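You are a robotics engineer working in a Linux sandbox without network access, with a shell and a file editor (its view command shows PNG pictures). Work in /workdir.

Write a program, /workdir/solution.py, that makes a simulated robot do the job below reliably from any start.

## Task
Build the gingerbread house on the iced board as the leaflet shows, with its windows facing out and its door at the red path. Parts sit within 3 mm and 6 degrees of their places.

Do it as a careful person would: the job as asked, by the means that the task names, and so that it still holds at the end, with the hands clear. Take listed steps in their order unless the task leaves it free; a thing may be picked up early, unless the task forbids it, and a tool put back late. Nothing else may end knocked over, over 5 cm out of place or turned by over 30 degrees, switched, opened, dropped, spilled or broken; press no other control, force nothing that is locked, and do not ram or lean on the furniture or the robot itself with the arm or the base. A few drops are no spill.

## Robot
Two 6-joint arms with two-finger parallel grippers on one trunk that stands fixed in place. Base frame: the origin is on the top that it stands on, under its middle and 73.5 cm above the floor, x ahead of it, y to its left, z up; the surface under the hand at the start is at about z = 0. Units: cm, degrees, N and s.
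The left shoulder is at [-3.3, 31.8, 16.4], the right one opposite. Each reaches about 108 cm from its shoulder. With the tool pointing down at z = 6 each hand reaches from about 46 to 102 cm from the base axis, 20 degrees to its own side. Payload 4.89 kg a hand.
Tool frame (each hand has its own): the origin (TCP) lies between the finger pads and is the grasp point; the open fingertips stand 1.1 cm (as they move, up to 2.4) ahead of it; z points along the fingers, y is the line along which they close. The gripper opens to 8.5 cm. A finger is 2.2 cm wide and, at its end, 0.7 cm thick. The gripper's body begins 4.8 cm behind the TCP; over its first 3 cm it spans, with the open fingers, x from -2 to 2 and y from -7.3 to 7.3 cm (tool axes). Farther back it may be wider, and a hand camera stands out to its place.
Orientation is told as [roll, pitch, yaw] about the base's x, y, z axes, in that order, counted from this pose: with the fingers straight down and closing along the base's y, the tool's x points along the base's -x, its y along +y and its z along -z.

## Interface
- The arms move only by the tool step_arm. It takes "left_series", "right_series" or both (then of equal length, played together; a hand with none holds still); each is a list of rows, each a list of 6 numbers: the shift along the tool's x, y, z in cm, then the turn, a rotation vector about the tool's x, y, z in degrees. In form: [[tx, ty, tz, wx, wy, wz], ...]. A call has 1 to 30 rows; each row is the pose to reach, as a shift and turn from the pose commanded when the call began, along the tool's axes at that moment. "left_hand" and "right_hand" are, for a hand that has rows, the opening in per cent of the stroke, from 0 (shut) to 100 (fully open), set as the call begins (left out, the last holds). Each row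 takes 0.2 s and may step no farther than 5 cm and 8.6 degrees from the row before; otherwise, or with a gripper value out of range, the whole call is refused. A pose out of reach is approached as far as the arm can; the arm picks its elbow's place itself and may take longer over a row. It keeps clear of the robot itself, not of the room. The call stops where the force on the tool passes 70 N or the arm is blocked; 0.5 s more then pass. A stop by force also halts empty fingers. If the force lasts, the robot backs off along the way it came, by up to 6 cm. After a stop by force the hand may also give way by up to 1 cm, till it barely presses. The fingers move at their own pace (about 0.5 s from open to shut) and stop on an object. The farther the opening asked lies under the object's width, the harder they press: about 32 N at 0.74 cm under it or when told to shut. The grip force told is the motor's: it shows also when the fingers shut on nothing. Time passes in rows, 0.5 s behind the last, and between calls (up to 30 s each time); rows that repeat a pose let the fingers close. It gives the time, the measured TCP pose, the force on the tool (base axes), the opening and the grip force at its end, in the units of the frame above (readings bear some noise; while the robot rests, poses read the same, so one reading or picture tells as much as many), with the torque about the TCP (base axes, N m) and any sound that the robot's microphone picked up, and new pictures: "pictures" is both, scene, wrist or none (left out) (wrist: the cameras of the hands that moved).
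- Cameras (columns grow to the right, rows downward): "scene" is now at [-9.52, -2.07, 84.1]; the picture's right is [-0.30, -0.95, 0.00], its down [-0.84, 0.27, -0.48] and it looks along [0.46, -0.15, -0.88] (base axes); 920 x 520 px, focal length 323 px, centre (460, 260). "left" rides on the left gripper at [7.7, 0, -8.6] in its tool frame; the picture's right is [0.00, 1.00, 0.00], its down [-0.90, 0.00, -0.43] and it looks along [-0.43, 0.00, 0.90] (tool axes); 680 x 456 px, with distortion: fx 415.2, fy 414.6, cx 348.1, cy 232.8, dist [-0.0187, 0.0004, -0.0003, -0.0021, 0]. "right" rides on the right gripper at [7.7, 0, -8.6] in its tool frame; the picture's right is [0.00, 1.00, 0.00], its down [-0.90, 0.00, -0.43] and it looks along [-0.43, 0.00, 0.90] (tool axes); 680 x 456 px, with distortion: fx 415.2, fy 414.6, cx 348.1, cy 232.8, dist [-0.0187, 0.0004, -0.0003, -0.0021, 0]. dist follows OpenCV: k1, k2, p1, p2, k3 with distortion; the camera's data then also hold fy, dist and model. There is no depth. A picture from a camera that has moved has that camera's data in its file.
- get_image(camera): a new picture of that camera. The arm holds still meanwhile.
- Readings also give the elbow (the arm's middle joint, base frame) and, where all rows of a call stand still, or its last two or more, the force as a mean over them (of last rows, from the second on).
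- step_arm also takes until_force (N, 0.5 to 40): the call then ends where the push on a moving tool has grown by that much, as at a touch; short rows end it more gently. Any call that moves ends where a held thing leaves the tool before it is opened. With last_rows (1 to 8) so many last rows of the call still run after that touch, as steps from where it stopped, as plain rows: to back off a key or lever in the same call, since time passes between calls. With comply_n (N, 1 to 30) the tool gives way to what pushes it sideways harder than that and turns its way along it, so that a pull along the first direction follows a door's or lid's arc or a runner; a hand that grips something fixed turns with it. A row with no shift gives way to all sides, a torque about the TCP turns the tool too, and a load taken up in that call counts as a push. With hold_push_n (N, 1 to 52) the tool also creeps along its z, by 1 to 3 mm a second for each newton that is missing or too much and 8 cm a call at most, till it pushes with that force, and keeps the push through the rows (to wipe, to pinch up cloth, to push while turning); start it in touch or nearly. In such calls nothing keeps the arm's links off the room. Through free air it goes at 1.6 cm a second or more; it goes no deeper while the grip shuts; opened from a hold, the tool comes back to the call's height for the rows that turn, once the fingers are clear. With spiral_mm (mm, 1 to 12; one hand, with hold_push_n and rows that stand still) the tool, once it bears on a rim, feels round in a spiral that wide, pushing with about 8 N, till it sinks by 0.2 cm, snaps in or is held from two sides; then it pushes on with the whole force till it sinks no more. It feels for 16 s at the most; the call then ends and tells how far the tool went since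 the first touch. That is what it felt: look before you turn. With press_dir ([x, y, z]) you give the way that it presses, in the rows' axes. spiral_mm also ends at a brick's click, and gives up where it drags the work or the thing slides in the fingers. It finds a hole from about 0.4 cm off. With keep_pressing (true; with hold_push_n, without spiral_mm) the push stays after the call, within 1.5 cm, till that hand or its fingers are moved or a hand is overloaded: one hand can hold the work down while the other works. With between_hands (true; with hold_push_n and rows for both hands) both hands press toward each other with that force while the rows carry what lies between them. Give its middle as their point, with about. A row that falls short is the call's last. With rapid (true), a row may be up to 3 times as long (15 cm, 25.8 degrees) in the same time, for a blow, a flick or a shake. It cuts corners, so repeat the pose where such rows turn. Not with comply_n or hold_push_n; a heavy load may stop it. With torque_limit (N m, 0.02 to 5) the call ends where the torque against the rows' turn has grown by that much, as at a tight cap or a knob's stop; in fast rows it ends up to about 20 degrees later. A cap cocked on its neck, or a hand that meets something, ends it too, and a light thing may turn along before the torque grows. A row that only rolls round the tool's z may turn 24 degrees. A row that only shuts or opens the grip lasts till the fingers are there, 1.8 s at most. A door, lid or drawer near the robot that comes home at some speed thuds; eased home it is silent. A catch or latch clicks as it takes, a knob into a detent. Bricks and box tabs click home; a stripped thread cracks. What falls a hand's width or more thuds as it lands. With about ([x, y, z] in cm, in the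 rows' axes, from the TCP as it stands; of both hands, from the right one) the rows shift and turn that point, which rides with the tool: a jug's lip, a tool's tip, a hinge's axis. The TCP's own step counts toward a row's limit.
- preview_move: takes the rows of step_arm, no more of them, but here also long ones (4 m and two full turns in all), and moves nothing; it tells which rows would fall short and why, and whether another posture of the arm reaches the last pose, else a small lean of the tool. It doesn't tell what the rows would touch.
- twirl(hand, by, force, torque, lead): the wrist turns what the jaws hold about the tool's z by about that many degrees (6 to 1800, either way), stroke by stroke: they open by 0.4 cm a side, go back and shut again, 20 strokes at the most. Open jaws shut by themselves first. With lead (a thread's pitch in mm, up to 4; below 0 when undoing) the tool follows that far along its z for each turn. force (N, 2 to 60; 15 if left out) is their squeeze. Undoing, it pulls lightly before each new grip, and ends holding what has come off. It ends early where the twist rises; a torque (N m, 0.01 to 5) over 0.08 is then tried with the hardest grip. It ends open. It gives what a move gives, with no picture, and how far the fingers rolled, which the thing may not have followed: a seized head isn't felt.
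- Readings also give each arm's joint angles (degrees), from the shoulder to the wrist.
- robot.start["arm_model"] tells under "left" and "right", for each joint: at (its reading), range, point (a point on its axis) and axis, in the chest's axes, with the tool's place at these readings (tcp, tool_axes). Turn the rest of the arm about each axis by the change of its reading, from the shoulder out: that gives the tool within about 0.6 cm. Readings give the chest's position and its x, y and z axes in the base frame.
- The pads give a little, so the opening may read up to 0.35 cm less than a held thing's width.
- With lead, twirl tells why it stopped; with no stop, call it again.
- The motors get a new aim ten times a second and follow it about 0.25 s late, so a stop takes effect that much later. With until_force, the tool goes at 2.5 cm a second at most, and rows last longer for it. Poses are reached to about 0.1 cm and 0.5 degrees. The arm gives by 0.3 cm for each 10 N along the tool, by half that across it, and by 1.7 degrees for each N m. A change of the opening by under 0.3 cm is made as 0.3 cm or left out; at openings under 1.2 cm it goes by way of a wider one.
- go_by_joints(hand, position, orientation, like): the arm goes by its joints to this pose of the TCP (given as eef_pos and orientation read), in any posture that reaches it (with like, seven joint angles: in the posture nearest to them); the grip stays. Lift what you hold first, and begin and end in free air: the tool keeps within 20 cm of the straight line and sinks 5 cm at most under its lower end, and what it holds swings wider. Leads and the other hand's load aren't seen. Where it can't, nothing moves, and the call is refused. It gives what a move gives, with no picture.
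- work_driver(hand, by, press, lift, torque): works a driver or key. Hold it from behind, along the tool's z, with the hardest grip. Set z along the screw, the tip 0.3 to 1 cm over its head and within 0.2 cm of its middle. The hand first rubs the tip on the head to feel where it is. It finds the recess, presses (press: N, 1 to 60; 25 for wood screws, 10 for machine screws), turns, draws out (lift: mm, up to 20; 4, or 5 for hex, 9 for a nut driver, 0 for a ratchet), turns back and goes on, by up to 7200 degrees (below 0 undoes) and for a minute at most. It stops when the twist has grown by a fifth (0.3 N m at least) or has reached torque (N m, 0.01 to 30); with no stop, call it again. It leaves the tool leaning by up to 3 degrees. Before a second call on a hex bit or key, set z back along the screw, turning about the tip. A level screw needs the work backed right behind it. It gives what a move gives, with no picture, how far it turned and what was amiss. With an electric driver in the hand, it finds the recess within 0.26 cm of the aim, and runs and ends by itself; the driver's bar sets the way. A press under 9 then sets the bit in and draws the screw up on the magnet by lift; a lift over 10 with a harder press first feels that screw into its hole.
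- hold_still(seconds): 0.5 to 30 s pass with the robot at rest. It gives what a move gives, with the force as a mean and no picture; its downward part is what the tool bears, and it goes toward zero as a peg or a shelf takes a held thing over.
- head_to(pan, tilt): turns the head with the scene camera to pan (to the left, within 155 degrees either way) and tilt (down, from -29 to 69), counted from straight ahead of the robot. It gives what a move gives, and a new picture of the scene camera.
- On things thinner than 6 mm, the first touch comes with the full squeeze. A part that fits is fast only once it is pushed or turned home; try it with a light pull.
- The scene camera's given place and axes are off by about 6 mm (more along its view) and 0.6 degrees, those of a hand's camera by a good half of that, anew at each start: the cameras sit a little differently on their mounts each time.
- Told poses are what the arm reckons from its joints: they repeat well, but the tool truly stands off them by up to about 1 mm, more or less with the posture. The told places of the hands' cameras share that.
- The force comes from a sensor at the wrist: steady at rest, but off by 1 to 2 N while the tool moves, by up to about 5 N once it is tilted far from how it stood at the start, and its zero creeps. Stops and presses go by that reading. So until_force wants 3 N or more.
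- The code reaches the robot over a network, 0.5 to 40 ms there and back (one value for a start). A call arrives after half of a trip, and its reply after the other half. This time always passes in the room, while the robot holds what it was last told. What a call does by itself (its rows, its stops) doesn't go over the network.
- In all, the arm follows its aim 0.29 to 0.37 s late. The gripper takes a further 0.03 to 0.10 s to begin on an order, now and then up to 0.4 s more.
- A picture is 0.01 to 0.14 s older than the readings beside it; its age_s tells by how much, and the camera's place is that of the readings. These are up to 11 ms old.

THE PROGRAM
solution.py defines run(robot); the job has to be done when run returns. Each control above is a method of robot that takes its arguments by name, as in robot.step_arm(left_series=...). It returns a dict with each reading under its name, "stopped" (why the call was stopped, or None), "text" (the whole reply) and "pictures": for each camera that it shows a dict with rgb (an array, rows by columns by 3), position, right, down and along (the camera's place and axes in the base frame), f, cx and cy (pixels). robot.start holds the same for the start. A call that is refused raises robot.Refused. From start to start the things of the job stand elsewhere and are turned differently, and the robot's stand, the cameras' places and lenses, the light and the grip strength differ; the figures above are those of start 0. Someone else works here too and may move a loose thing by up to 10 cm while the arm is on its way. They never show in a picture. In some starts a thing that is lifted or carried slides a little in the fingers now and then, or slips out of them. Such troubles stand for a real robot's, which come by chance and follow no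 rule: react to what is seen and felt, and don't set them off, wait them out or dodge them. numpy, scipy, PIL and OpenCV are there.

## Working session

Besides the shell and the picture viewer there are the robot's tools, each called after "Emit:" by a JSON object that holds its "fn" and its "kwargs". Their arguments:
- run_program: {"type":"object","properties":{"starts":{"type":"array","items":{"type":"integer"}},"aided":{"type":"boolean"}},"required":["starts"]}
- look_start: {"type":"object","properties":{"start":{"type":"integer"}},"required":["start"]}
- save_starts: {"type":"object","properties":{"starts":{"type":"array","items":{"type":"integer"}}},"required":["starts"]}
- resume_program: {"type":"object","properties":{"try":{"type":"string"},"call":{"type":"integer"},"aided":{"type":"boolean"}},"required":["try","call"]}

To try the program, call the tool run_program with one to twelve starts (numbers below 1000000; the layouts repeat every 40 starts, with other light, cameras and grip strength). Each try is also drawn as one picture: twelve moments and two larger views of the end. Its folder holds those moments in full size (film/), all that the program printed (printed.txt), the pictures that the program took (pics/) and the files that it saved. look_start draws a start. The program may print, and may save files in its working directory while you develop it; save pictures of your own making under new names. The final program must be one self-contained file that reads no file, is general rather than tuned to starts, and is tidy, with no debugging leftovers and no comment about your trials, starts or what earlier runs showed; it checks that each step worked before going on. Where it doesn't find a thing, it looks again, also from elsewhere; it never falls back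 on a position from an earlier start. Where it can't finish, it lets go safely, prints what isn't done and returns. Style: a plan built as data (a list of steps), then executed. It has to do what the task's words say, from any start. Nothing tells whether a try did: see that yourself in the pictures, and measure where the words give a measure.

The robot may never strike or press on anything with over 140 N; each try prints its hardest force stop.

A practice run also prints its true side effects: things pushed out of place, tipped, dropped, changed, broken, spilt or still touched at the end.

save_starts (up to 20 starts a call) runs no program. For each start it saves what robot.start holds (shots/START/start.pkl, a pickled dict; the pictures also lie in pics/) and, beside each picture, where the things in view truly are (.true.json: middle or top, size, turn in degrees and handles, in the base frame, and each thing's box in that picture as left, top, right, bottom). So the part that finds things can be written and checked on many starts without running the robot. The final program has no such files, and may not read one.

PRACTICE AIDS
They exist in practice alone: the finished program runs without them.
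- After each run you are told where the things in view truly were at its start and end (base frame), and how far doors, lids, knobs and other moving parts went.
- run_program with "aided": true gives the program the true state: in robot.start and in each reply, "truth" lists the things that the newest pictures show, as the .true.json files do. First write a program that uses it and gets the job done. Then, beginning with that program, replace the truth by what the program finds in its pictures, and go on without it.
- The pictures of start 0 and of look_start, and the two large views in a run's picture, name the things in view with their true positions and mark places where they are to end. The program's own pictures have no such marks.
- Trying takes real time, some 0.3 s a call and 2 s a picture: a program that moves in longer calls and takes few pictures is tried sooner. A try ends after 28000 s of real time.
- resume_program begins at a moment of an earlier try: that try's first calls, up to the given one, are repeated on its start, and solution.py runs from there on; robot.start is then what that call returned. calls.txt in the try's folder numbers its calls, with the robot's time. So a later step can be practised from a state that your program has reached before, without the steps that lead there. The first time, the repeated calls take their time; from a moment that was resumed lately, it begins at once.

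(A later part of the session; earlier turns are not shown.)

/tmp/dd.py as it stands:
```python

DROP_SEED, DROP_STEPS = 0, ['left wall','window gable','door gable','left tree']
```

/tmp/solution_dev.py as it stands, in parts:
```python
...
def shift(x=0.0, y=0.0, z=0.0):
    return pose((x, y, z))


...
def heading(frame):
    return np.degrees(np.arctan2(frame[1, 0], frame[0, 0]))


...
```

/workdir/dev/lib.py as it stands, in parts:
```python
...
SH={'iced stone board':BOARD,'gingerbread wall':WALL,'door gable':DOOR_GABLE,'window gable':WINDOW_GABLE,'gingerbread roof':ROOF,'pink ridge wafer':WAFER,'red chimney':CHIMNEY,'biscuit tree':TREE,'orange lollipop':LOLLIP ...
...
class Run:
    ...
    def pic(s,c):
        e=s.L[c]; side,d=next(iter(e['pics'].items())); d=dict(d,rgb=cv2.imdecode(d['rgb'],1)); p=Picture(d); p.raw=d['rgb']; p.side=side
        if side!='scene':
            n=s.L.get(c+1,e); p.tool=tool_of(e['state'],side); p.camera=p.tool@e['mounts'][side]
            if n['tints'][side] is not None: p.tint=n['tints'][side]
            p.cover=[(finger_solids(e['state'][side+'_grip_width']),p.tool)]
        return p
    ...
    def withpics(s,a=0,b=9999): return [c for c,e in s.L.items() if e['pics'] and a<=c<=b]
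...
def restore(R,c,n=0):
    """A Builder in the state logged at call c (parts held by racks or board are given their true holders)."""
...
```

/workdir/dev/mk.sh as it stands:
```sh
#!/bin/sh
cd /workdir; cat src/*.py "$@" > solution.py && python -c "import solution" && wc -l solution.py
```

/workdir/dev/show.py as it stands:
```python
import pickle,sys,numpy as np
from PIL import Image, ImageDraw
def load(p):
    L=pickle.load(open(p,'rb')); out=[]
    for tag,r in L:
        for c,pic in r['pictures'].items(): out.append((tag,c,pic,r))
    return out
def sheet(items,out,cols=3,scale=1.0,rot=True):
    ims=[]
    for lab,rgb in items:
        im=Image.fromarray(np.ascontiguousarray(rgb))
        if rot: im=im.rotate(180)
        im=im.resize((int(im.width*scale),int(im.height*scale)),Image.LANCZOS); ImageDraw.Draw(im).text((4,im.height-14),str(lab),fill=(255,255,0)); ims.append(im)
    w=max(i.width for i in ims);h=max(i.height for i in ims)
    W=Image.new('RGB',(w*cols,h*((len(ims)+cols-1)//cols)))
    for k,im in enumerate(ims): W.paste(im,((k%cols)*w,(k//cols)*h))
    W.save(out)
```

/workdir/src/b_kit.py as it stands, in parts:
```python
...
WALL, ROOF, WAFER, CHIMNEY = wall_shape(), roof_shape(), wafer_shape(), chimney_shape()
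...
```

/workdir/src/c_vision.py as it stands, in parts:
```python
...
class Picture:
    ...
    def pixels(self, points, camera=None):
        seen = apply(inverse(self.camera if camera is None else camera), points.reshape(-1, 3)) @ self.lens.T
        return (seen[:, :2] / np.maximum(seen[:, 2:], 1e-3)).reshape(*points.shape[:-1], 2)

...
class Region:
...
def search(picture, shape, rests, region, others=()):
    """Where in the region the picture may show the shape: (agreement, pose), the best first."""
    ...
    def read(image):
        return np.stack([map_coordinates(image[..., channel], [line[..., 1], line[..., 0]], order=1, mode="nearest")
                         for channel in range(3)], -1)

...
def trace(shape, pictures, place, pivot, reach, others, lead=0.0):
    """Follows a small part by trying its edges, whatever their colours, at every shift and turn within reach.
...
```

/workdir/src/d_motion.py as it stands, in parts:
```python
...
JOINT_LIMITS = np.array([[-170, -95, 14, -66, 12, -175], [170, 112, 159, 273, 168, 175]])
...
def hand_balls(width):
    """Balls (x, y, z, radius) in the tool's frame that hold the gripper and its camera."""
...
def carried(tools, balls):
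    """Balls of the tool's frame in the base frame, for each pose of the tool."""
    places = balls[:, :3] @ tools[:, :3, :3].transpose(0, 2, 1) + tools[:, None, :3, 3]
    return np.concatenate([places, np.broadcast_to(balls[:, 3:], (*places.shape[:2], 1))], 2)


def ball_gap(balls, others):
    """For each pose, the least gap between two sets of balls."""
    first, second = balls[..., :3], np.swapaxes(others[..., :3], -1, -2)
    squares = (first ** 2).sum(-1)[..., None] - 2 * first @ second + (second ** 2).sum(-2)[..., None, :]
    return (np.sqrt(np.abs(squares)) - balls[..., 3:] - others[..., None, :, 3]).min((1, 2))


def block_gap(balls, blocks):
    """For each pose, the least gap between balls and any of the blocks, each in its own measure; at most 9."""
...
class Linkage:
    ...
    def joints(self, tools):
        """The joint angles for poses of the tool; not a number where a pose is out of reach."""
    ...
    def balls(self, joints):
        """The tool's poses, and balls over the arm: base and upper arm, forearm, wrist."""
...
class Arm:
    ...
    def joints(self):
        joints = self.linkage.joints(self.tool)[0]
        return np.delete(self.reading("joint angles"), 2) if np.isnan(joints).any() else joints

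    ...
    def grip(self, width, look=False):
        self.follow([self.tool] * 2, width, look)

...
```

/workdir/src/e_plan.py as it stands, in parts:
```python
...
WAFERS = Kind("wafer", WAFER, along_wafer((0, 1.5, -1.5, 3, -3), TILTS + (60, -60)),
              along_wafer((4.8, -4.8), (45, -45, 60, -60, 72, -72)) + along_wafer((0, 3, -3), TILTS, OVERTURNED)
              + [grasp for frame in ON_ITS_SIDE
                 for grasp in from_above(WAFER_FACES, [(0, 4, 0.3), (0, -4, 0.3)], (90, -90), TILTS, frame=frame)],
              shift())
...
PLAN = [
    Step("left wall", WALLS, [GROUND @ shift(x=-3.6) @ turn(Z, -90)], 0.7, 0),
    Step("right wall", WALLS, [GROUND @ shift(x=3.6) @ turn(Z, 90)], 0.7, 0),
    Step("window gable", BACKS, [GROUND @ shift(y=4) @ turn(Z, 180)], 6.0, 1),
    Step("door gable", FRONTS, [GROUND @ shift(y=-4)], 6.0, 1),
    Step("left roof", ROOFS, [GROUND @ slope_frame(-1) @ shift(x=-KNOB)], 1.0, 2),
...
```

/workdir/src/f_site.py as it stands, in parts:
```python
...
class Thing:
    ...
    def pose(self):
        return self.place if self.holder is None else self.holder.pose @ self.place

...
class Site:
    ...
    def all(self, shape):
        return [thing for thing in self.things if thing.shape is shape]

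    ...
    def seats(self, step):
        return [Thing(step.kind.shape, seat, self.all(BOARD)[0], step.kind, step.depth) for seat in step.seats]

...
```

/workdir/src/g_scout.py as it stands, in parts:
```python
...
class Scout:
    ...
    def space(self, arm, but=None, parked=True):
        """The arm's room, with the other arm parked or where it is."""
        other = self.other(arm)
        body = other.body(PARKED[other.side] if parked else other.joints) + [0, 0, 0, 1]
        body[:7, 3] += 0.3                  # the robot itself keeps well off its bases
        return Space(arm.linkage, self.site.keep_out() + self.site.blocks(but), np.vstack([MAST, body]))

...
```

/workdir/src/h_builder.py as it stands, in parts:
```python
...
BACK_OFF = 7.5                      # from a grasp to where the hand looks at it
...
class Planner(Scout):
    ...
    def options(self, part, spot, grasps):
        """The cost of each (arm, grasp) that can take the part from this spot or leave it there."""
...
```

```bash
cd /workdir; sed -n 136,210p runs/052_start239/trace.txt | cut -c1-200
```

```text
[75 228s] do window gable
  [75 228s] clear_hands 
  [75 228s] choose window gable -> (Move(1.37 right gable <46.52,-13.52,0.43 h-89.9 t0.2> grasp0.6<0.00,0.00,8.55 h-0.0 t0.0> to gable<44.57,-34.72,1.37 h88.7 t0.1>)) 
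  [75 228s] take right gable grasp0.6<0.00,0.00,8.55 h-0.0 t0.0>
    [77 236s]   . right w 2.59 f 0.2 F [0.3, -1.1, -0.4] z 14.92  
    [78 240s] sight  gable
      [78 240s] measure () rack -> (<37.52,-13.49,-0.03 h-90.0 t0.1> 0.83) 
      [78 240s] measure () gable -> (<46.48,-13.48,0.39 h-90.5 t0.1> 0.74) 
    [78 240s] sight  -> True 
    [79 243s]   . right w 2.59 f 0.0 F [-0.2, -0.9, 0.0] z 12.58  
    [79 243s] sight  gable
      [79 243s] measure () rack -> (<37.49,-13.51,0.02 h-90.0 t0.2> 0.77) 
      [79 243s] measure () gable -> (<46.45,-13.53,0.41 h-90.7 t0.3> 0.63) 
    [79 243s] sight  -> True 
    [80 247s]   . right w 2.59 f 0.0 F [0.4, 0.1, -0.2] z 8.93  
    [80 247s] sight  gable
      [80 247s] measure () rack -> (<37.49,-13.46,0.01 h-90.0 t0.4> 0.69) 
      [80 247s] measure () gable -> (<46.42,-13.51,0.40 h-90.5 t0.7> 0.70) 
    [80 247s] sight  -> True 
    [81 248s]   . right w 2.59 f 0.0 F [0.0, -0.1, -0.1] z 8.93  
    [82 249s]   . right w 1.28 f 0.0 F [-0.1, 0.0, -0.2] z 8.93  
    [83 250s]   . right w 0.61 f 4.9 F [0.3, -0.1, -0.1] z 8.94  
    [84 253s]   TRUE held off (tool) [-0.08 -0.04 -0.07] yaw -90.0 tilt 0 vs <46.44,-13.51,4.58 h-90.4 t0.7>
  [84 253s] take  -> True 
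  [84 253s] deliver right gable gable<44.57,-34.72,1.37 h88.7 t0.1>
    [84 253s] set_in right gable gable<44.57,-34.72,1.37 h88.7 t0.1>
      [84 253s] hover right gable gable<44.57,-34.72,1.37 h88.7 t0.1>
        [85 258s]   TRUE held off (tool) [-0.06  0.04 -0.  ] yaw 123.0 tilt 1 vs <45.70,-31.22,14.85 h123.4 t0.5>
        [86 261s]   TRUE held off (tool) [-0.07 -0.04 -0.05] yaw 89.0 tilt 1 vs <44.52,-34.75,13.50 h88.7 t0.3>
        [86 261s] measure () board -> (<40.52,-34.61,-0.01 h-91.2 t0.1> 0.93) 
      [86 261s] post_watcher right gable <44.52,-34.70,1.39 h88.8 t0.1>
      [87 266s] post_watcher  -> left 
      [88 267s]   TRUE held off (tool) [-0.07 -0.04 -0.05] yaw 89.0 tilt 1 vs <44.52,-34.75,13.50 h88.7 t0.3>
      [88 267s] measure () board -> (<40.52,-34.64,-0.03 h-91.4 t0.1> 0.99) 
      [88 267s] gauge right gable ( ) 0.20 99
        [88 267s] fit_held  -> (<44.52,-34.88,13.55 h88.7 t0.4> 0.72) 
      [88 267s] gauge  -> True 
      [89 270s]   TRUE held off (tool) [ 0.12 -0.06  0.03] yaw 89.0 tilt 0 vs <44.59,-34.70,10.38 h88.7 t0.4>
        [90 277s]   . right w 0.56 f 4.6 F [0.2, -0.6, -0.6] z 14.51  
        [90 277s]   TRUE held off (tool) [0.14 0.01 0.07] yaw 89.0 tilt 0 vs <44.46,-34.75,6.02 h88.7 t0.3>
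        [91 280s]   . right w 0.56 f 4.7 F [-0.1, -0.7, -0.5] z 12.26 stopped in row 14 (right hand): the force on the tool changed by as mu 
        [91 280s]   TRUE held off (tool) [ 0.1   0.02 -0.08] yaw 89.0 tilt 6 vs <44.61,-34.69,3.77 h89.1 t0.3>
        [92 281s]   TRUE held off (tool) [ 0.1   0.02 -0.03] yaw 89.0 tilt 6 vs <44.61,-34.68,3.92 h89.2 t0.4>
      [92 281s] lower right gable <44.52,-34.70,1.39 h88.8 t0.1> [ 0. -0.  1.] .. -> 2.53 
      [93 282s]   TRUE held off (tool) [ 0.2   0.02 -0.05] yaw 89.0 tilt 7 vs <44.46,-34.66,4.40 h88.6 t0.4>
      [95 285s]   TRUE held off (tool) [ 0.2   0.02 -0.05] yaw 89.0 tilt 7 vs <44.46,-34.66,4.40 h88.7 t0.4>
      [95 285s] measure () board -> (<40.51,-34.60,0.00 h-91.3 t0.1> 0.50) 
      [95 285s] gauge right gable ( ) 0.00 99
        [95 285s] fit_held  -> (<44.48,-33.92,4.27 h88.7 t7.2> 0.75) 
      [95 285s] gauge  -> True 
      [96 287s]   TRUE held off (tool) [ 0.17  0.05 -0.21] yaw 89.0 tilt 1 vs <44.55,-34.72,4.37 h88.6 t0.2>
        [97 289s]   . right w 0.56 f 4.5 F [0.0, -0.4, -0.1] z 12.5 stopped in row 5 (right hand): the force on the tool changed by as muc 
        [97 289s]   TRUE held off (tool) [ 0.14 -0.02 -0.2 ] yaw 89.0 tilt 1 vs <44.48,-34.72,3.87 h88.7 t0.5>
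        [98 290s]   TRUE held off (tool) [ 0.15 -0.03 -0.25] yaw 89.0 tilt 1 vs <44.49,-34.74,4.02 h88.7 t0.5>
      [98 290s] lower right gable <44.52,-34.70,1.39 h88.8 t0.1> [ 0. -0.  1.] .. -> 2.64 
      [99 291s]   TRUE held off (tool) [ 0.17  0.04 -0.23] yaw 89.0 tilt 0 vs <44.58,-34.67,4.44 h89.1 t0.3>
      [101 293s]   TRUE held off (tool) [ 0.17  0.04 -0.31] yaw 89.0 tilt 0 vs <44.58,-34.68,4.46 h89.1 t0.3>
      [101 293s] measure () board -> (<40.51,-34.59,0.01 h-91.2 t0.1> 0.52) 
      [101 293s] gauge right gable ( ) 0.00 99
        [101 293s] fit_held  -> (<44.58,-34.52,4.45 h89.1 t2.4> 0.74) 
      [101 293s] gauge  -> True 
      [102 295s]   TRUE held off (tool) [ 0.27  0.02 -0.27] yaw 89.0 tilt 2 vs <44.45,-34.60,4.43 h88.7 t0.2>
        [103 297s]   . right w 0.56 f 4.9 F [-0.2, -0.8, 0.4] z 12.36 stopped in row 6 (right hand): the force on the tool changed by as muc 
        [103 297s]   TRUE held off (tool) [ 0.19  0.05 -0.35] yaw 89.0 tilt 1 vs <44.52,-34.53,3.74 h88.7 t0.2>
        [104 298s]   TRUE held off (tool) [ 0.19  0.06 -0.28] yaw 89.0 tilt 1 vs <44.51,-34.52,3.90 h88.7 t0.2>
      [104 298s] lower right gable <44.52,-34.57,1.39 h88.8 t0.1> [ 0. -0.  1.] .. -> 2.51 
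      [104 298s] let_go right 
        [105 299s]   . right w 2.0 f 0.1 F [-0.5, -0.6, 0.4] z 12.52  
      [108 304s] measure () board -> (<40.51,-34.59,0.01 h-91.3 t0.1> 0.40) 
    [108 304s] set_in  -> ( ) cpu3.2
      [108 304s] measure ( ) gable -> (<44.57,-34.70,1.43 h90.1 t1.8> 0.43) 
      [108 304s] measure () gable -> (<44.57,-34.70,1.43 h90.1 t1.8> 0.09) 
      [108 304s] measure () gable -> (<44.57,-34.70,1.43 h90.1 t1.8> 0.62) 
    [108 304s] sits ( ) gable -> False 
[108 304s] do window gable
```

```bash
cd /workdir; sed -n 150,214p runs/052_start231/trace.txt | cut -c1-200; grep -n "TRUE" runs/052_start231/trace.txt | head -3
```

```text
    [77 249s] sight  gable
      [77 249s] measure () rack -> (<32.49,-28.41,-0.04 h-90.1 t0.2> 0.59) 
      [77 249s] measure () gable -> (<41.50,-28.49,0.39 h-90.1 t0.2> 0.53) 
    [77 249s] sight  -> True 
    [78 251s]   . right w 2.61 f 0.2 F [0.5, 0.0, -0.8] z 8.95  
    [79 252s]   . right w 1.28 f 0.0 F [0.6, 0.4, -0.8] z 8.95  
    [80 253s]   . right w 0.55 f 6.1 F [0.2, 0.3, -0.7] z 8.95  
    [81 255s]   TRUE held off (tool) [0.06 0.03 0.01] yaw -90.0 tilt 0 vs <41.47,-28.45,4.56 h-90.4 t0.3>
  [81 255s] take  -> True 
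  [81 255s] deliver right gable gable<40.04,-50.27,1.31 h90.3 t0.1>
    [81 255s] set_in right gable gable<40.04,-50.27,1.31 h90.3 t0.1>
      [81 255s] hover right gable gable<40.04,-50.27,1.31 h90.3 t0.1>
        [82 261s]   TRUE held off (tool) [ 0.07 -0.03 -0.05] yaw 125.0 tilt 0 vs <41.43,-46.32,19.60 h124.8 t0.4>
        [83 264s]   TRUE held off (tool) [0.06 0.02 0.03] yaw 90.0 tilt 0 vs <40.08,-50.40,13.38 h90.3 t0.3>
        [83 264s] measure () board -> (<36.02,-50.30,-0.04 h-89.8 t0.2> 0.90) 
      [83 264s] post_watcher right gable <40.02,-50.29,1.36 h90.2 t0.2>
      [84 269s] post_watcher  -> left 
      [85 270s]   TRUE held off (tool) [0.04 0.01 0.02] yaw 90.0 tilt 0 vs <40.11,-50.33,13.37 h90.3 t0.2>
      [85 270s] measure () board -> (<36.00,-50.35,0.01 h-89.9 t0.0> 0.90) 
      [85 270s] gauge right gable ( ) 0.20 99
        [85 270s] fit_held  -> (<40.11,-50.52,13.38 h90.3 t0.3> 0.66) 
      [85 270s] gauge  -> True 
      [86 274s]   TRUE held off (tool) [ 0.24 -0.01 -0.  ] yaw 90.0 tilt 0 vs <40.01,-50.35,10.35 h90.3 t0.1>
        [87 281s]   . right w 0.55 f 5.8 F [-0.3, -0.3, -0.3] z 14.65  
        [87 281s]   TRUE held off (tool) [0.29 0.02 0.06] yaw 90.0 tilt 0 vs <40.00,-50.26,6.10 h90.3 t0.3>
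        [88 284s]   . right w 0.55 f 5.9 F [0.7, 0.6, 0.6] z 12.21 stopped in row 14 (right hand): the force on the tool changed by as mu 
        [88 284s]   TRUE held off (tool) [0.27 0.08 0.01] yaw 90.0 tilt 5 vs <39.96,-50.38,3.67 h89.8 t0.5>
        [89 285s]   TRUE held off (tool) [0.23 0.07 0.01] yaw 90.0 tilt 5 vs <39.97,-50.32,3.77 h89.8 t0.5>
      [89 285s] lower right gable <40.02,-50.29,1.36 h90.2 t0.2> [-0. -0.  1.] .. -> 2.40 
      [90 286s]   TRUE held off (tool) [0.21 0.03 0.01] yaw 90.0 tilt 4 vs <39.99,-50.28,4.26 h90.3 t0.3>
      [92 288s]   TRUE held off (tool) [0.21 0.03 0.  ] yaw 90.0 tilt 4 vs <39.99,-50.28,4.25 h90.3 t0.3>
      [92 288s] measure () board -> (<35.97,-50.31,-0.02 h-89.8 t0.1> 0.48) 
      [92 288s] gauge right gable ( ) 0.00 99
        [92 288s] fit_held  -> (<39.99,-50.57,4.11 h90.3 t3.3> 0.81) 
      [92 288s] gauge  -> True 
      [93 290s]   TRUE held off (tool) [ 0.11  0.08 -0.19] yaw 90.0 tilt 1 vs <40.02,-50.38,4.26 h90.3 t0.2>
        [94 291s]   . right w 0.55 f 6.4 F [1.7, 0.6, -0.4] z 12.74 stopped in row 3 (right hand): the force on the tool changed by as muc 
        [94 291s]   TRUE held off (tool) [ 0.16  0.02 -0.2 ] yaw 90.0 tilt 0 vs <39.98,-50.23,4.04 h90.3 t0.2>
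        [95 292s]   TRUE held off (tool) [ 0.15  0.01 -0.14] yaw 90.0 tilt 0 vs <39.99,-50.23,4.20 h90.3 t0.1>
      [95 292s] lower right gable <40.02,-50.29,1.36 h90.2 t0.2> [-0. -0.  1.] .. -> 2.84 
      [96 293s]   TRUE held off (tool) [ 0.11  0.03 -0.16] yaw 90.0 tilt 0 vs <40.07,-50.29,4.59 h90.3 t0.1>
      [98 296s]   TRUE held off (tool) [ 0.11  0.04 -0.16] yaw 90.0 tilt 0 vs <40.06,-50.29,4.59 h90.3 t0.1>
      [98 296s] measure () board -> (<35.98,-50.31,-0.02 h-89.8 t0.1> 0.46) 
      [98 296s] gauge right gable ( ) 0.00 99
        [98 296s] fit_held  -> (<40.06,-50.23,4.69 h90.3 t0.8> 0.58) 
      [98 296s] gauge  -> True 
      [99 297s]   TRUE held off (tool) [ 0.19  0.08 -0.08] yaw 90.0 tilt 1 vs <40.06,-50.17,4.66 h90.3 t0.4>
        [100 299s]   . right w 0.55 f 6.4 F [0.2, 0.3, -0.2] z 12.74 stopped in row 5 (right hand): the force on the tool changed by as muc 
        [100 299s]   TRUE held off (tool) [ 0.18  0.08 -0.1 ] yaw 90.0 tilt 0 vs <40.06,-50.16,4.14 h90.3 t0.4>
        [101 300s]   TRUE held off (tool) [ 0.15  0.06 -0.06] yaw 90.0 tilt 0 vs <39.98,-50.13,4.29 h90.3 t0.4>
      [101 300s] lower right gable <40.02,-50.17,1.36 h90.2 t0.2> [-0. -0.  1.] .. -> 2.92 
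      [101 300s] let_go right 
        [102 301s]   . right w 2.0 f 0.0 F [0.8, 0.8, -0.2] z 12.88  
      [105 305s] measure () board -> (<35.98,-50.32,-0.03 h-89.8 t0.1> 0.39) 
    [105 305s] set_in  -> ( ) cpu3.1
      [105 305s] measure ( ) gable -> (<40.05,-50.27,1.35 h90.5 t0.5> 0.30) 
      [105 305s] measure () gable -> (<40.05,-50.27,1.35 h90.5 t0.5> 0.07) 
      [105 305s] measure () gable -> (<40.05,-50.26,1.35 h90.5 t0.6> 0.58) 
    [105 305s] sits ( ) gable -> False 
[105 305s] do window gable
  [105 305s] clear_hands 
  [105 305s] retrieve gable
    [107 312s]   . right w 8.53 f 0.0 F [0.2, 1.1, -0.8] z 20.34  
    [112 328s] seek  -> (<40.08,-50.02,4.10 h90.1 t0.6> 0.61) cpu7.4
    [112 328s] NOTED gable <40.08,-50.02,4.10 h90.1 t0.6> askew True depth 6.0 (array([-0.02,  0.  ,  0.15]), 90.0, 0)
55:    [42 154s]   TRUE held off (tool) [ 0.03 -0.03 -0.04] yaw -90.0 tilt 0 vs <23.55,-28.53,4.57 h-90.3 t0.4>
60:        [43 160s]   TRUE held off (tool) [-0.01 -0.05 -0.03] yaw -180.0 tilt 1 vs <35.98,-46.77,5.07 h-179.7 t0.5>
64:      [45 166s]   TRUE held off (tool) [-0.02 -0.04 -0.12] yaw -180.0 tilt 1 vs <35.97,-46.76,5.08 h-179.7 t0.5>
```

```bash
cd /workdir; cat > dev/gst.py <<'EOF'
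import re,sys,glob,numpy as np
np.set_printoptions(precision=2,suppress=True)
def vec(l): return np.array(re.search(r'\(tool\) \[(.*?)\]',l).group(1).split(),float)
def pz(s):
    m=re.search(r'<([-\d.]+),([-\d.]+),([-\d.]+) h([-\d.]+) t([-\d.]+)>',s); return np.array(m.groups(),float)
rows=[]
for f in sorted(glob.glob('/workdir/runs/0[45]*/trace.txt')):
    if int(f.split('/')[-2][:3])<44: continue
    L=open(f).read().split('\n')
    for i,l in enumerate(L):
        if re.search(r'gauge \w+ (gable|wall) \( ?\) 0.20',l) and 'fit_held' in L[i+1]:
            b=[x for x in L[max(0,i-8):i] if 'TRUE' in x]; a=[x for x in L[i:i+8] if 'TRUE' in x]
            if not b or not a: continue
            lows=[x.split('->')[-1].strip() for x in L[i:i+60] if 'lower' in x][:1]
            old,new=pz(b[-1].split('vs')[1]),pz(L[i+1]); d=new[:3]-old[:3]
            rows.append((f.split('/')[-2],l.split()[3],l.split()[4],'W' if '( )' in l else '-',vec(b[-1]),re.search(r'tilt (\d+)',b[-1]).group(1),d,new[4],L[i+1].split()[-1],vec(a[0]),lows))
print(len(rows))
for r in rows:
    if np.abs(r[6]).max()>0.11 or np.abs(r[4]).max()>0.15 or r[2]=='gable' and r[10] and float(r[10][0])>0.3: print(*r)
EOF
python dev/gst.py
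```

```text
135
047_start29 left wall W [ 0.04  0.11 -0.18] 0 [0.05 0.   0.09] 0.2 0.96) [ 0.01  0.08 -0.11] ['-0.04']
047_start29 right gable W [ 0.02 -0.    0.04] 1 [0.   0.12 0.19] 0.7 0.97) [-0.03 -0.01  0.19] ['0.25']
047_start32 right wall W [ 0.08  0.   -0.  ] 1 [0.16 0.01 0.05] 0.6 0.84) [ 0.05  0.   -0.05] ['0.14']
047_start32 right gable W [ 0.06 -0.04 -0.01] 1 [-0.01  0.12  0.03] 0.7 0.86) [ 0.06 -0.01 -0.01] ['0.11']
047_start33 left wall W [-0.07 -0.01 -0.05] 1 [-0.03  0.    0.11] 0.5 0.91) [-0.04  0.05 -0.06] ['-0.02']
047_start33 left wall W [ 0.2  -0.01 -0.05] 1 [-0.02  0.    0.  ] 1.0 0.94) [ 0.17 -0.01 -0.05] ['0.64']
047_start33 right gable W [ 0.13 -0.03  0.03] 1 [0.01 0.16 0.13] 0.7 0.78) [-0.01  0.02  0.11] ['0.28']
047_start35 right gable W [-0.09 -0.04 -0.12] 0 [0.   0.01 0.08] 0.3 0.96) [-0.07 -0.02 -0.1 ] ['0.62']
047_start37 right gable W [-0.01  0.08  0.24] 1 [-0.01 -0.03 -0.25] 0.5 0.89) [ 0.06 -0.02  0.06] ['0.14']
047_start38 right gable W [0.04 0.02 0.  ] 0 [0.   0.12 0.03] 0.3 0.96) [ 0.03 -0.   -0.03] ['2.94']
047_start45 right wall W [ 0.09 -0.07  0.01] 0 [-0.09  0.01  0.14] 0.1 0.93) [ 0.01 -0.05 -0.01] ['-0.06']
047_start45 right gable W [ 0.   -0.01 -0.02] 1 [0.   0.   0.12] 0.3 0.78) [ 0.05 -0.02 -0.02] ['-0.10']
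048_start41 right gable W [-0.06 -0.04  0.37] 0 [-0.01  0.06 -0.34] 0.4 0.91) [-0.08 -0.02  0.06] ['0.21']
048_start41 right gable W [-0.12 -0.08 -0.05] 0 [ 0.   -0.01  0.12] 0.4 0.85) [-0.02 -0.04 -0.06] ['-0.08']
048_start45 right gable W [-0.05  0.05 -0.1 ] 0 [0.   0.   0.07] 0.3 0.87) [-0.    0.05 -0.02] ['0.58']
048_start46 right wall W [ 0.05  0.04 -0.08] 0 [-0.03  0.    0.11] 0.3 0.93) [-0.01 -0.03 -0.1 ] ['-0.06']
048_start48 left wall W [0.04 0.04 0.  ] 0 [-0.04  0.    0.11] 0.2 0.85) [-0.02  0.07 -0.02] ['0.06']
048_start48 right gable W [0.07 0.02 0.3 ] 0 [-0.01 -0.13 -0.26] 0.5 0.85) [ 0.26 -0.02  0.1 ] ['2.92']
048_start48 right gable W [ 0.07  0.03 -0.02] 0 [0.01 0.04 0.29] 1.0 0.74) [-0.11  0.04  0.22] ['0.34']
048_start50 right wall W [-0.01  0.01  0.03] 0 [-0.03  0.    0.11] 0.3 0.88) [0.03 0.01 0.02] ['0.06']
048_start50 right gable W [-0.02 -0.01 -0.03] 0 [0.   0.07 0.21] 0.2 0.83) [-0.03 -0.03  0.21] ['0.27']
048_start53 right gable W [ 0.05  0.05 -0.01] 1 [0.01 0.12 0.08] 0.6 0.84) [0.06 0.06 0.03] ['0.14']
048_start53 right gable W [-0.    0.06 -0.05] 1 [0.   0.01 0.09] 0.2 0.92) [-0.02  0.05 -0.05] ['0.63']
048_start56 right wall W [ 0.06 -0.03  0.1 ] 1 [ 0.18  0.   -0.03] 1.8 0.85) [-0.03 -0.04  0.14] ['0.22']
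048_start56 right gable W [ 0.05 -0.02  0.67] 0 [ 0.    0.07 -0.58] 0.3 0.84) [0.01 0.01 0.03] ['0.16']
048_start60 left wall W [ 0.01 -0.01 -0.17] 1 [0.03 0.   0.11] 0.3 0.83) [ 0.07 -0.   -0.14] ['0.08']
052_start205 right gable W [ 0.13 -0.03  0.06] 0 [0.02 0.14 0.03] 0.3 0.96) [0.14 0.01 0.07] ['0.76']
052_start205 right gable W [ 0.13 -0.01 -0.11] 0 [0.01 0.1  0.13] 0.2 0.92) [ 0.18  0.02 -0.08] ['0.08']
052_start207 left wall W [-0.07 -0.01  0.04] 0 [ 0.07 -0.11  0.22] 0.2 0.76) [0.13 0.06 0.23] ['0.82']
052_start207 left wall W [0.11 0.01 0.23] 2 [-0.07  0.12  0.05] 1.9 0.75) [0.06 0.04 0.29] ['0.75']
052_start207 right wall W [ 0.05  0.01 -0.06] 0 [-0.04  0.    0.12] 0.2 0.97) [0.1  0.   0.04] ['0.12']
052_start207 right gable W [0.03 0.   0.  ] 0 [ 0.01 -0.23  0.13] 1.0 0.78) [0.16 0.01 0.09] ['2.50']
052_start207 right gable W [-0.03  0.03  0.03] 0 [ 0.01 -0.17  0.07] 0.4 0.92) [-0.04  0.    0.07] ['0.15']
052_start207 right gable W [ 0.01  0.   -0.03] 0 [-0.01  0.09  0.22] 0.1 0.90) [-0.08  0.04  0.17] ['0.38']
052_start208 right gable W [ 0.04 -0.04  0.23] 0 [ 0.   -0.03 -0.21] 0.8 0.83) [ 0.04 -0.    0.1 ] ['0.19']
052_start208 right gable W [ 0.08 -0.04  1.59] 0 [ 0.    0.09 -1.4 ] 1.2 0.80) [ 0.03 -0.01  0.19] ['0.29']
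052_start209 right wall W [ 0.16 -0.14 -0.02] 0 [-0.01  0.    0.07] 0.9 0.76) [ 0.15 -0.13 -0.03] ['0.57']
052_start209 right gable W [-0.12 -0.04 -0.06] 1 [0.   0.01 0.16] 0.2 0.73) [-0.12 -0.06 -0.02] ['0.09']
052_start209 right gable W [-0.07 -0.07 -0.06] 0 [ 0.   -0.09  0.15] 0.1 0.89) [-0.09 -0.06 -0.08] ['-0.07']
052_start212 right gable W [ 0.09 -0.09 -0.07] 0 [0.   0.03 0.16] 0.2 0.71) [ 0.12 -0.06  0.12] ['0.19']
052_start212 right gable W [ 0.05 -0.03 -0.13] 0 [0.   0.01 0.13] 0.6 0.70) [-0.03 -0.06  0.03] ['0.18']
052_start218 right wall W [-0.1   0.   -0.05] 1 [-0.01  0.    0.13] 0.7 0.86) [-0.04 -0.02 -0.06] ['0.08']
052_start218 right gable W [-0.01 -0.01 -0.08] 0 [0.   0.02 0.11] 0.3 0.84) [-0.04  0.02 -0.1 ] ['0.10']
052_start218 right gable W [ 0.03  0.02 -0.12] 0 [ 0.   -0.01  0.19] 0.3 0.91) [-0.03  0.06  0.14] ['0.22']
052_start219 right gable W [-0.07 -0.04 -0.04] 1 [ 0.   -0.11  0.06] 0.3 0.92) [-0.06  0.02  0.01] ['0.12']
052_start220 right wall W [-0.02 -0.07 -0.03] 0 [0.13 0.   0.04] 0.5 0.94) [ 0.01  0.03 -0.03] ['0.75']
052_start224 left wall W [ 0.06  0.02 -0.04] 1 [-0.05  0.    0.12] 0.5 0.91) [ 0.06 -0.04 -0.06] ['0.57']
052_start224 right wall W [ 0.03 -0.03 -0.12] 0 [0.01 0.   0.11] 0.1 0.90) [ 0.09 -0.03 -0.15] ['0.08']
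052_start224 right gable W [ 0.17  0.01 -0.04] 0 [ 0.   -0.08 -0.05] 0.5 0.88) [ 0.14  0.   -0.08] ['0.18']
052_start224 right gable W [ 0.1  -0.04 -0.08] 1 [0.   0.14 0.23] 0.7 0.90) [-0.05 -0.06  0.09] ['0.30']
052_start231 right wall W [-0.02 -0.04 -0.12] 1 [0.07 0.   0.12] 0.5 0.80) [ 0.09  0.04 -0.05] ['0.05']
052_start231 right wall W [ 0.    0.03 -0.09] 0 [-0.03 -0.01  0.16] 0.1 0.80) [ 0.02 -0.01 -0.08] ['0.10']
052_start231 right gable W [0.04 0.01 0.02] 0 [ 0.   -0.19  0.01] 0.3 0.66) [ 0.24 -0.01 -0.  ] ['2.40']
052_start231 right gable W [0.06 0.04 0.71] 0 [-0.01  0.05 -0.59] 0.1 0.77) [-0.01  0.01  0.06] ['0.23']
052_start231 right gable W [ 0.04  0.02 -0.09] 0 [0.   0.04 0.25] 0.3 0.95) [0.   0.03 0.19] ['0.27']
052_start239 right gable W [-0.07 -0.04 -0.05] 1 [ 0.   -0.13  0.05] 0.4 0.72) [ 0.12 -0.06  0.03] ['2.53']
052_start239 right wall W [ 0.06  0.03 -0.13] 1 [-0.01  0.    0.16] 1.1 0.90) [0.03 0.06 0.12] ['0.21']
052_start239 right gable W [ 0.07 -0.01 -0.04] 0 [ 0.   -0.18  0.16] 0.0 0.70) [ 0.15 -0.04  0.12] ['0.82']
052_start239 right gable W [ 0.11  0.02 -0.08] 0 [0.   0.08 0.18] 0.3 0.91) [0.05 0.05 0.08] ['0.25']
```

```bash
cd /workdir; cat > /tmp/v.py <<'EOF'
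exec(open('/workdir/dev/lib.py').read())
R=Run('052_start239'); cs=R.withpics(192,200); print(cs)
ims=[]
for c in cs:
    p=R.pic(c); T=shift(40.45,-38.3,1.4)
    o=p.pixels(np.array([[40.5,-36.5,4.]]))[0].astype(int); x0,y0=np.clip(o-[150,120],0,[380,216])
    ims.append(cv2.resize(np.clip(p.rgb,0,255).astype('u1')[y0:y0+240,x0:x0+300],None,fx=1.6,fy=1.6))
ims=ims[-4:]
Image.fromarray(np.vstack([np.hstack(ims[:2]),np.hstack(ims[2:])])).save('/tmp/a.png')
EOF
python /tmp/v.py
```

```text
[194, 196, 198, 200]
```

View /tmp/a.png

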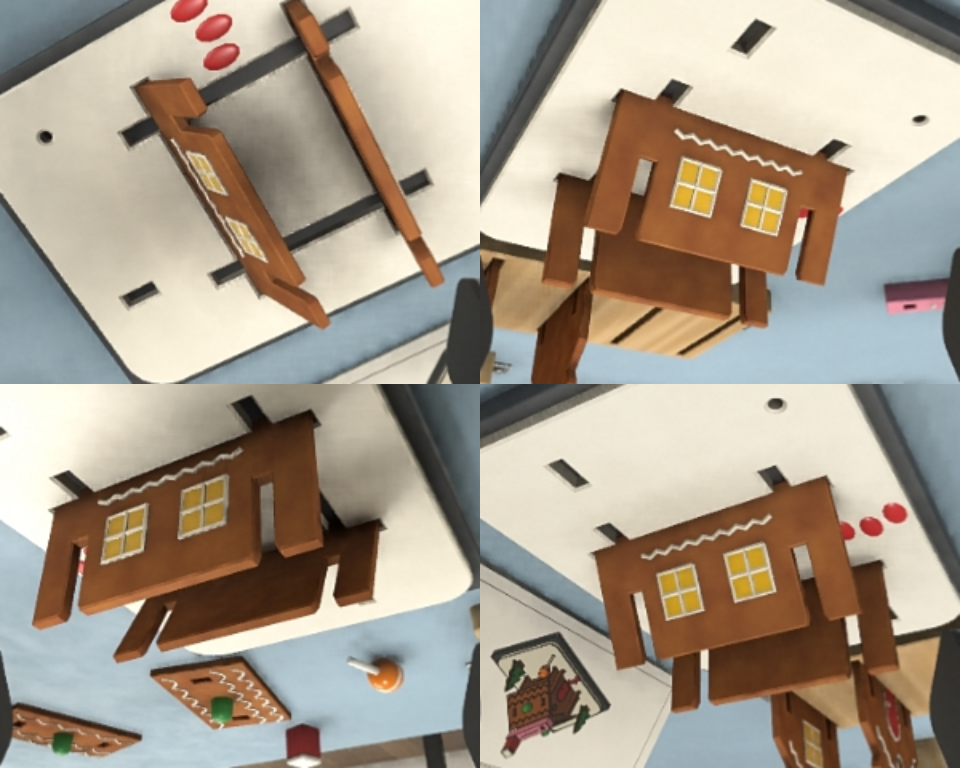

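```bash
cd /workdir; cat > /tmp/w.py <<'EOF'
exec(open('/workdir/dev/lib.py').read())
R=Run('052_start231'); b=restore(R,400)
for t in b.site.things: print([k for k,v in SH.items() if v is t.shape][0], t.pose[:3,3], round(heading(t.pose),1))
part=b.site.all(WAFER)[0]; step=PLAN[6]
for name,gr in (('grasps',WAFERS.grasps),('rescues',WAFERS.rescues)):
    o=b.options(part,part,gr); print(name,[(a.side,g.place[:3,3].round(1).tolist(),round(c,1)) for (a,g),c in o.items()][:12])
for seat in b.site.seats(step): 
    o=b.options(part,seat,WAFERS.grasps); print('seat',Counter(a.side for a,g in o))
# why
for arm in b.arms:
    sp=b.space(arm,part); res=[]
    for g in WAFERS.grasps+WAFERS.rescues[:24]:
        T=part.pose@g.place
        st=[T@shift(z=-k) for k in np.linspace(0,BACK_OFF,4)]+[shift(z=k)@T for k in (1,2,3)]
        q=arm.linkage.joints(st)
        if np.isnan(q).any(): continue
        tools,upper,fore,wrist=arm.linkage.balls(q); hand=carried(tools,hand_balls(g.grip.opening)); links=np.hstack([upper[:,10:],fore,wrist])
        terms=np.array([np.minimum(q-JOINT_LIMITS[0],JOINT_LIMITS[1]-q).min(1)/3-.7,block_gap(hand,sp.blocks),block_gap(links,sp.blocks)-1,2*(np.hypot(*(wrist[:,7,:2]-arm.linkage.shoulder[:2]).T)-15.5),ball_gap(np.hstack([upper[:,5:],fore,wrist,hand]),sp.rest)-1.4,ball_gap(np.hstack([wrist,hand]),upper[:,:15])-2.3,ball_gap(hand,fore)-2.3]).min(1)
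        res.append((terms.min(),T[:3,3],T[:3,2],T[:3,0],terms))
    for r in sorted(res,key=lambda r:-r[0])[:7]: print(arm.side,*[np.round(x,2) for x in r])
EOF
python /tmp/w.py; grep -h "choose ridge wafer" runs/*_start31/trace.txt runs/*_start71/trace.txt | cut -c1-330
```

```text
plate rack [ 32.527 -28.6    -0.093] -90.0
gingerbread wall [ 36.057 -53.927   1.404] 0.2
gingerbread wall [ 36.031 -46.727   1.396] -179.8
door gable [ 32.044 -50.342   1.411] -89.8
window gable [ 40.044 -50.313   1.389] 90.2
iced stone board [ 36.04  -50.329   0.   ] -89.8
tree rack [ 43.453 -75.447  -0.058] -90.2
biscuit tree [ 43.453 -75.447   0.342] -90.2
biscuit tree [ 43.477 -68.647   0.342] -90.2
gingerbread roof [ 36.075 -53.683   8.113] -89.9
pink ridge wafer [ 15.88  -43.887  -0.017] 179.3
orange lollipop [  5.756 -68.879   1.102] -16.4
gingerbread roof [ 36.051 -46.957   8.106] 90.3
red chimney [ 13.54  -81.977  -0.007] 52.8
gingerbread leaflet [ 57.433 -45.953   0.04 ] -91.3
grasps []
rescues []
seat Counter({'right': 46})
seat Counter({'right': 46})
left -4.68 [ 15.93 -40.21   2.91] [-0.01 -0.5  -0.87] [ 0.01  0.87 -0.5 ] [ 20.76   2.15  -0.57 103.28  -4.68  28.1    7.25]
left -4.68 [ 15.93 -40.21   2.91] [-0.01 -0.5  -0.87] [-0.01 -0.87  0.5 ] [  3.41   2.15  -0.57 103.28  -4.68  28.1    7.25]
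left -5.43 [ 15.89 -42.93   2.74] [-0.01 -0.71 -0.71] [ 0.01  0.71 -0.71] [19.1   2.08 -5.09 95.7  -5.43 27.12  7.63]
left -5.43 [ 15.89 -42.93   2.74] [-0.01 -0.71 -0.71] [-0.01 -0.71  0.71] [ 2.56  2.08 -5.09 95.7  -5.43 27.12  7.63]
left -5.51 [ 15.91 -41.71   2.9 ] [-0.01 -0.5  -0.87] [ 0.01  0.87 -0.5 ] [ 20.24   2.15   0.12 106.24  -5.51  28.57   7.23]
left -5.51 [ 15.91 -41.71   2.9 ] [-0.01 -0.5  -0.87] [-0.01 -0.87  0.5 ] [  3.28   2.15   0.12 106.24  -5.51  28.57   7.23]
left -5.92 [ 15.92 -40.54   2.88] [-0.   -0.26 -0.97] [ 0.01  0.97 -0.26] [ 18.02   2.03   6.3  119.03  -5.92  30.75   6.81]
right -0.06 [ 15.81 -49.86   2.41] [ 0.01  0.87 -0.5 ] [0.01 0.5  0.87] [ 3.2   1.83  7.89 29.71 35.09 -0.06  5.83]
right -0.75 [ 15.81 -49.64   2.74] [ 0.01  0.71 -0.71] [-0.01 -0.71 -0.71] [-0.75  2.08  8.   22.1  24.95 -0.58  5.85]
right -1.49 [ 15.83 -48.06   2.41] [ 0.01  0.87 -0.5 ] [0.01 0.5  0.87] [ 2.31  1.83  8.   26.32 34.22 -1.49  5.79]
right -2.49 [ 15.83 -47.84   2.74] [ 0.01  0.71 -0.71] [-0.01 -0.71 -0.71] [-0.64  2.08  8.   18.78 22.83 -2.49  5.81]
right -2.58 [ 15.95 -38.13   2.74] [-0.01 -0.71 -0.71] [ 0.01  0.71 -0.71] [-1.87  1.95  3.69 15.61 16.52 -2.58  2.74]
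right -2.58 [ 15.95 -38.13   2.74] [-0.01 -0.71 -0.71] [-0.01 -0.71  0.71] [-1.87  1.95  3.69 15.61 16.52 -2.58  0.33]
right -2.81 [ 15.8  -49.97   2.03] [ 0.01  0.95 -0.31] [0.   0.31 0.95] [ 4.85 -2.81  3.13 33.83 35.02 -0.    5.82]
  [145 432s] choose ridge wafer -> (Move(6.42 right wafer <16.01,-43.87,-0.01 h179.5 t0.0> grasp2.2<0.00,5.97,2.43 h-90.0 t60.0> to wafer<18.76,-64.03,0.00 h135.0 t0.0>)) 
  [159 467s] choose ridge wafer -> (Move(2.70 right wafer <18.76,-64.03,0.00 h135.0 t0.0> grasp2.2<0.00,0.35,2.90 h-90.0 t15.0> to wafer<36.05,-50.26,11.01 h-89.5 t0.3>)) grep: runs/*_start31/trace.txt: No such file or directory
```

```bash
cd /workdir; ls dev; tail -45 runs/050_start45/solution.py; cat dev/mkd.sh
```

```text
att.py
bm.py
cal0.py
capfit.py
drop.py
e1.py
e2.py
e3.py
e4.py
e5.py
e6.py
ed.py
ev.py
flat.py
geo.py
gev.py
gr.py
gsee.py
gset.pkl
gset.py
gst.py
h12.py
k0.py
lib.py
lk.py
meas1.py
measure.py
mini.py
mk.sh
mkd.sh
mont.py
ng.py
ng1.py
pev.py
plan.py
prev.py
pset.pkl
pset.py
seat.py
see.py
show.py
slips.py
st.py
t1.py
t2.py
t3.py
t4.py
t5.py
t6.py
t7.py
t8.py
t9.py
tail.py
tail_prev.py
th.py
top.py
topple.py
tr.sh
tw.py
why.py
zoom.py
import numpy as np
def run(robot):
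    def g(w,pic='none'):
        r=robot.step_arm(right_series=[[0]*6]*2,right_hand=100*w/8.48,pictures=pic); return r
    def t(o,c):
        g(o); r=g(c); print(f"{r['right_grip_width']}/{r['right_finger_force']}{'!' if r['stopped'] else ''}",end='  ')
    for c in (2.02,2.0,1.98,1.96,1.94,1.92,1.9,1.88,1.86,1.84):
        print(c,end=': ')
        for i in range(5): t(2.4,c)
        print()
#!/bin/sh
# mkd.sh seed 'step','step'
cd /workdir; printf "\nDROP_SEED, DROP_STEPS = $1, [$2]\n" > /tmp/dd.py; dev/mk.sh dev/tail.py /tmp/dd.py dev/${3:-drop}.py
```

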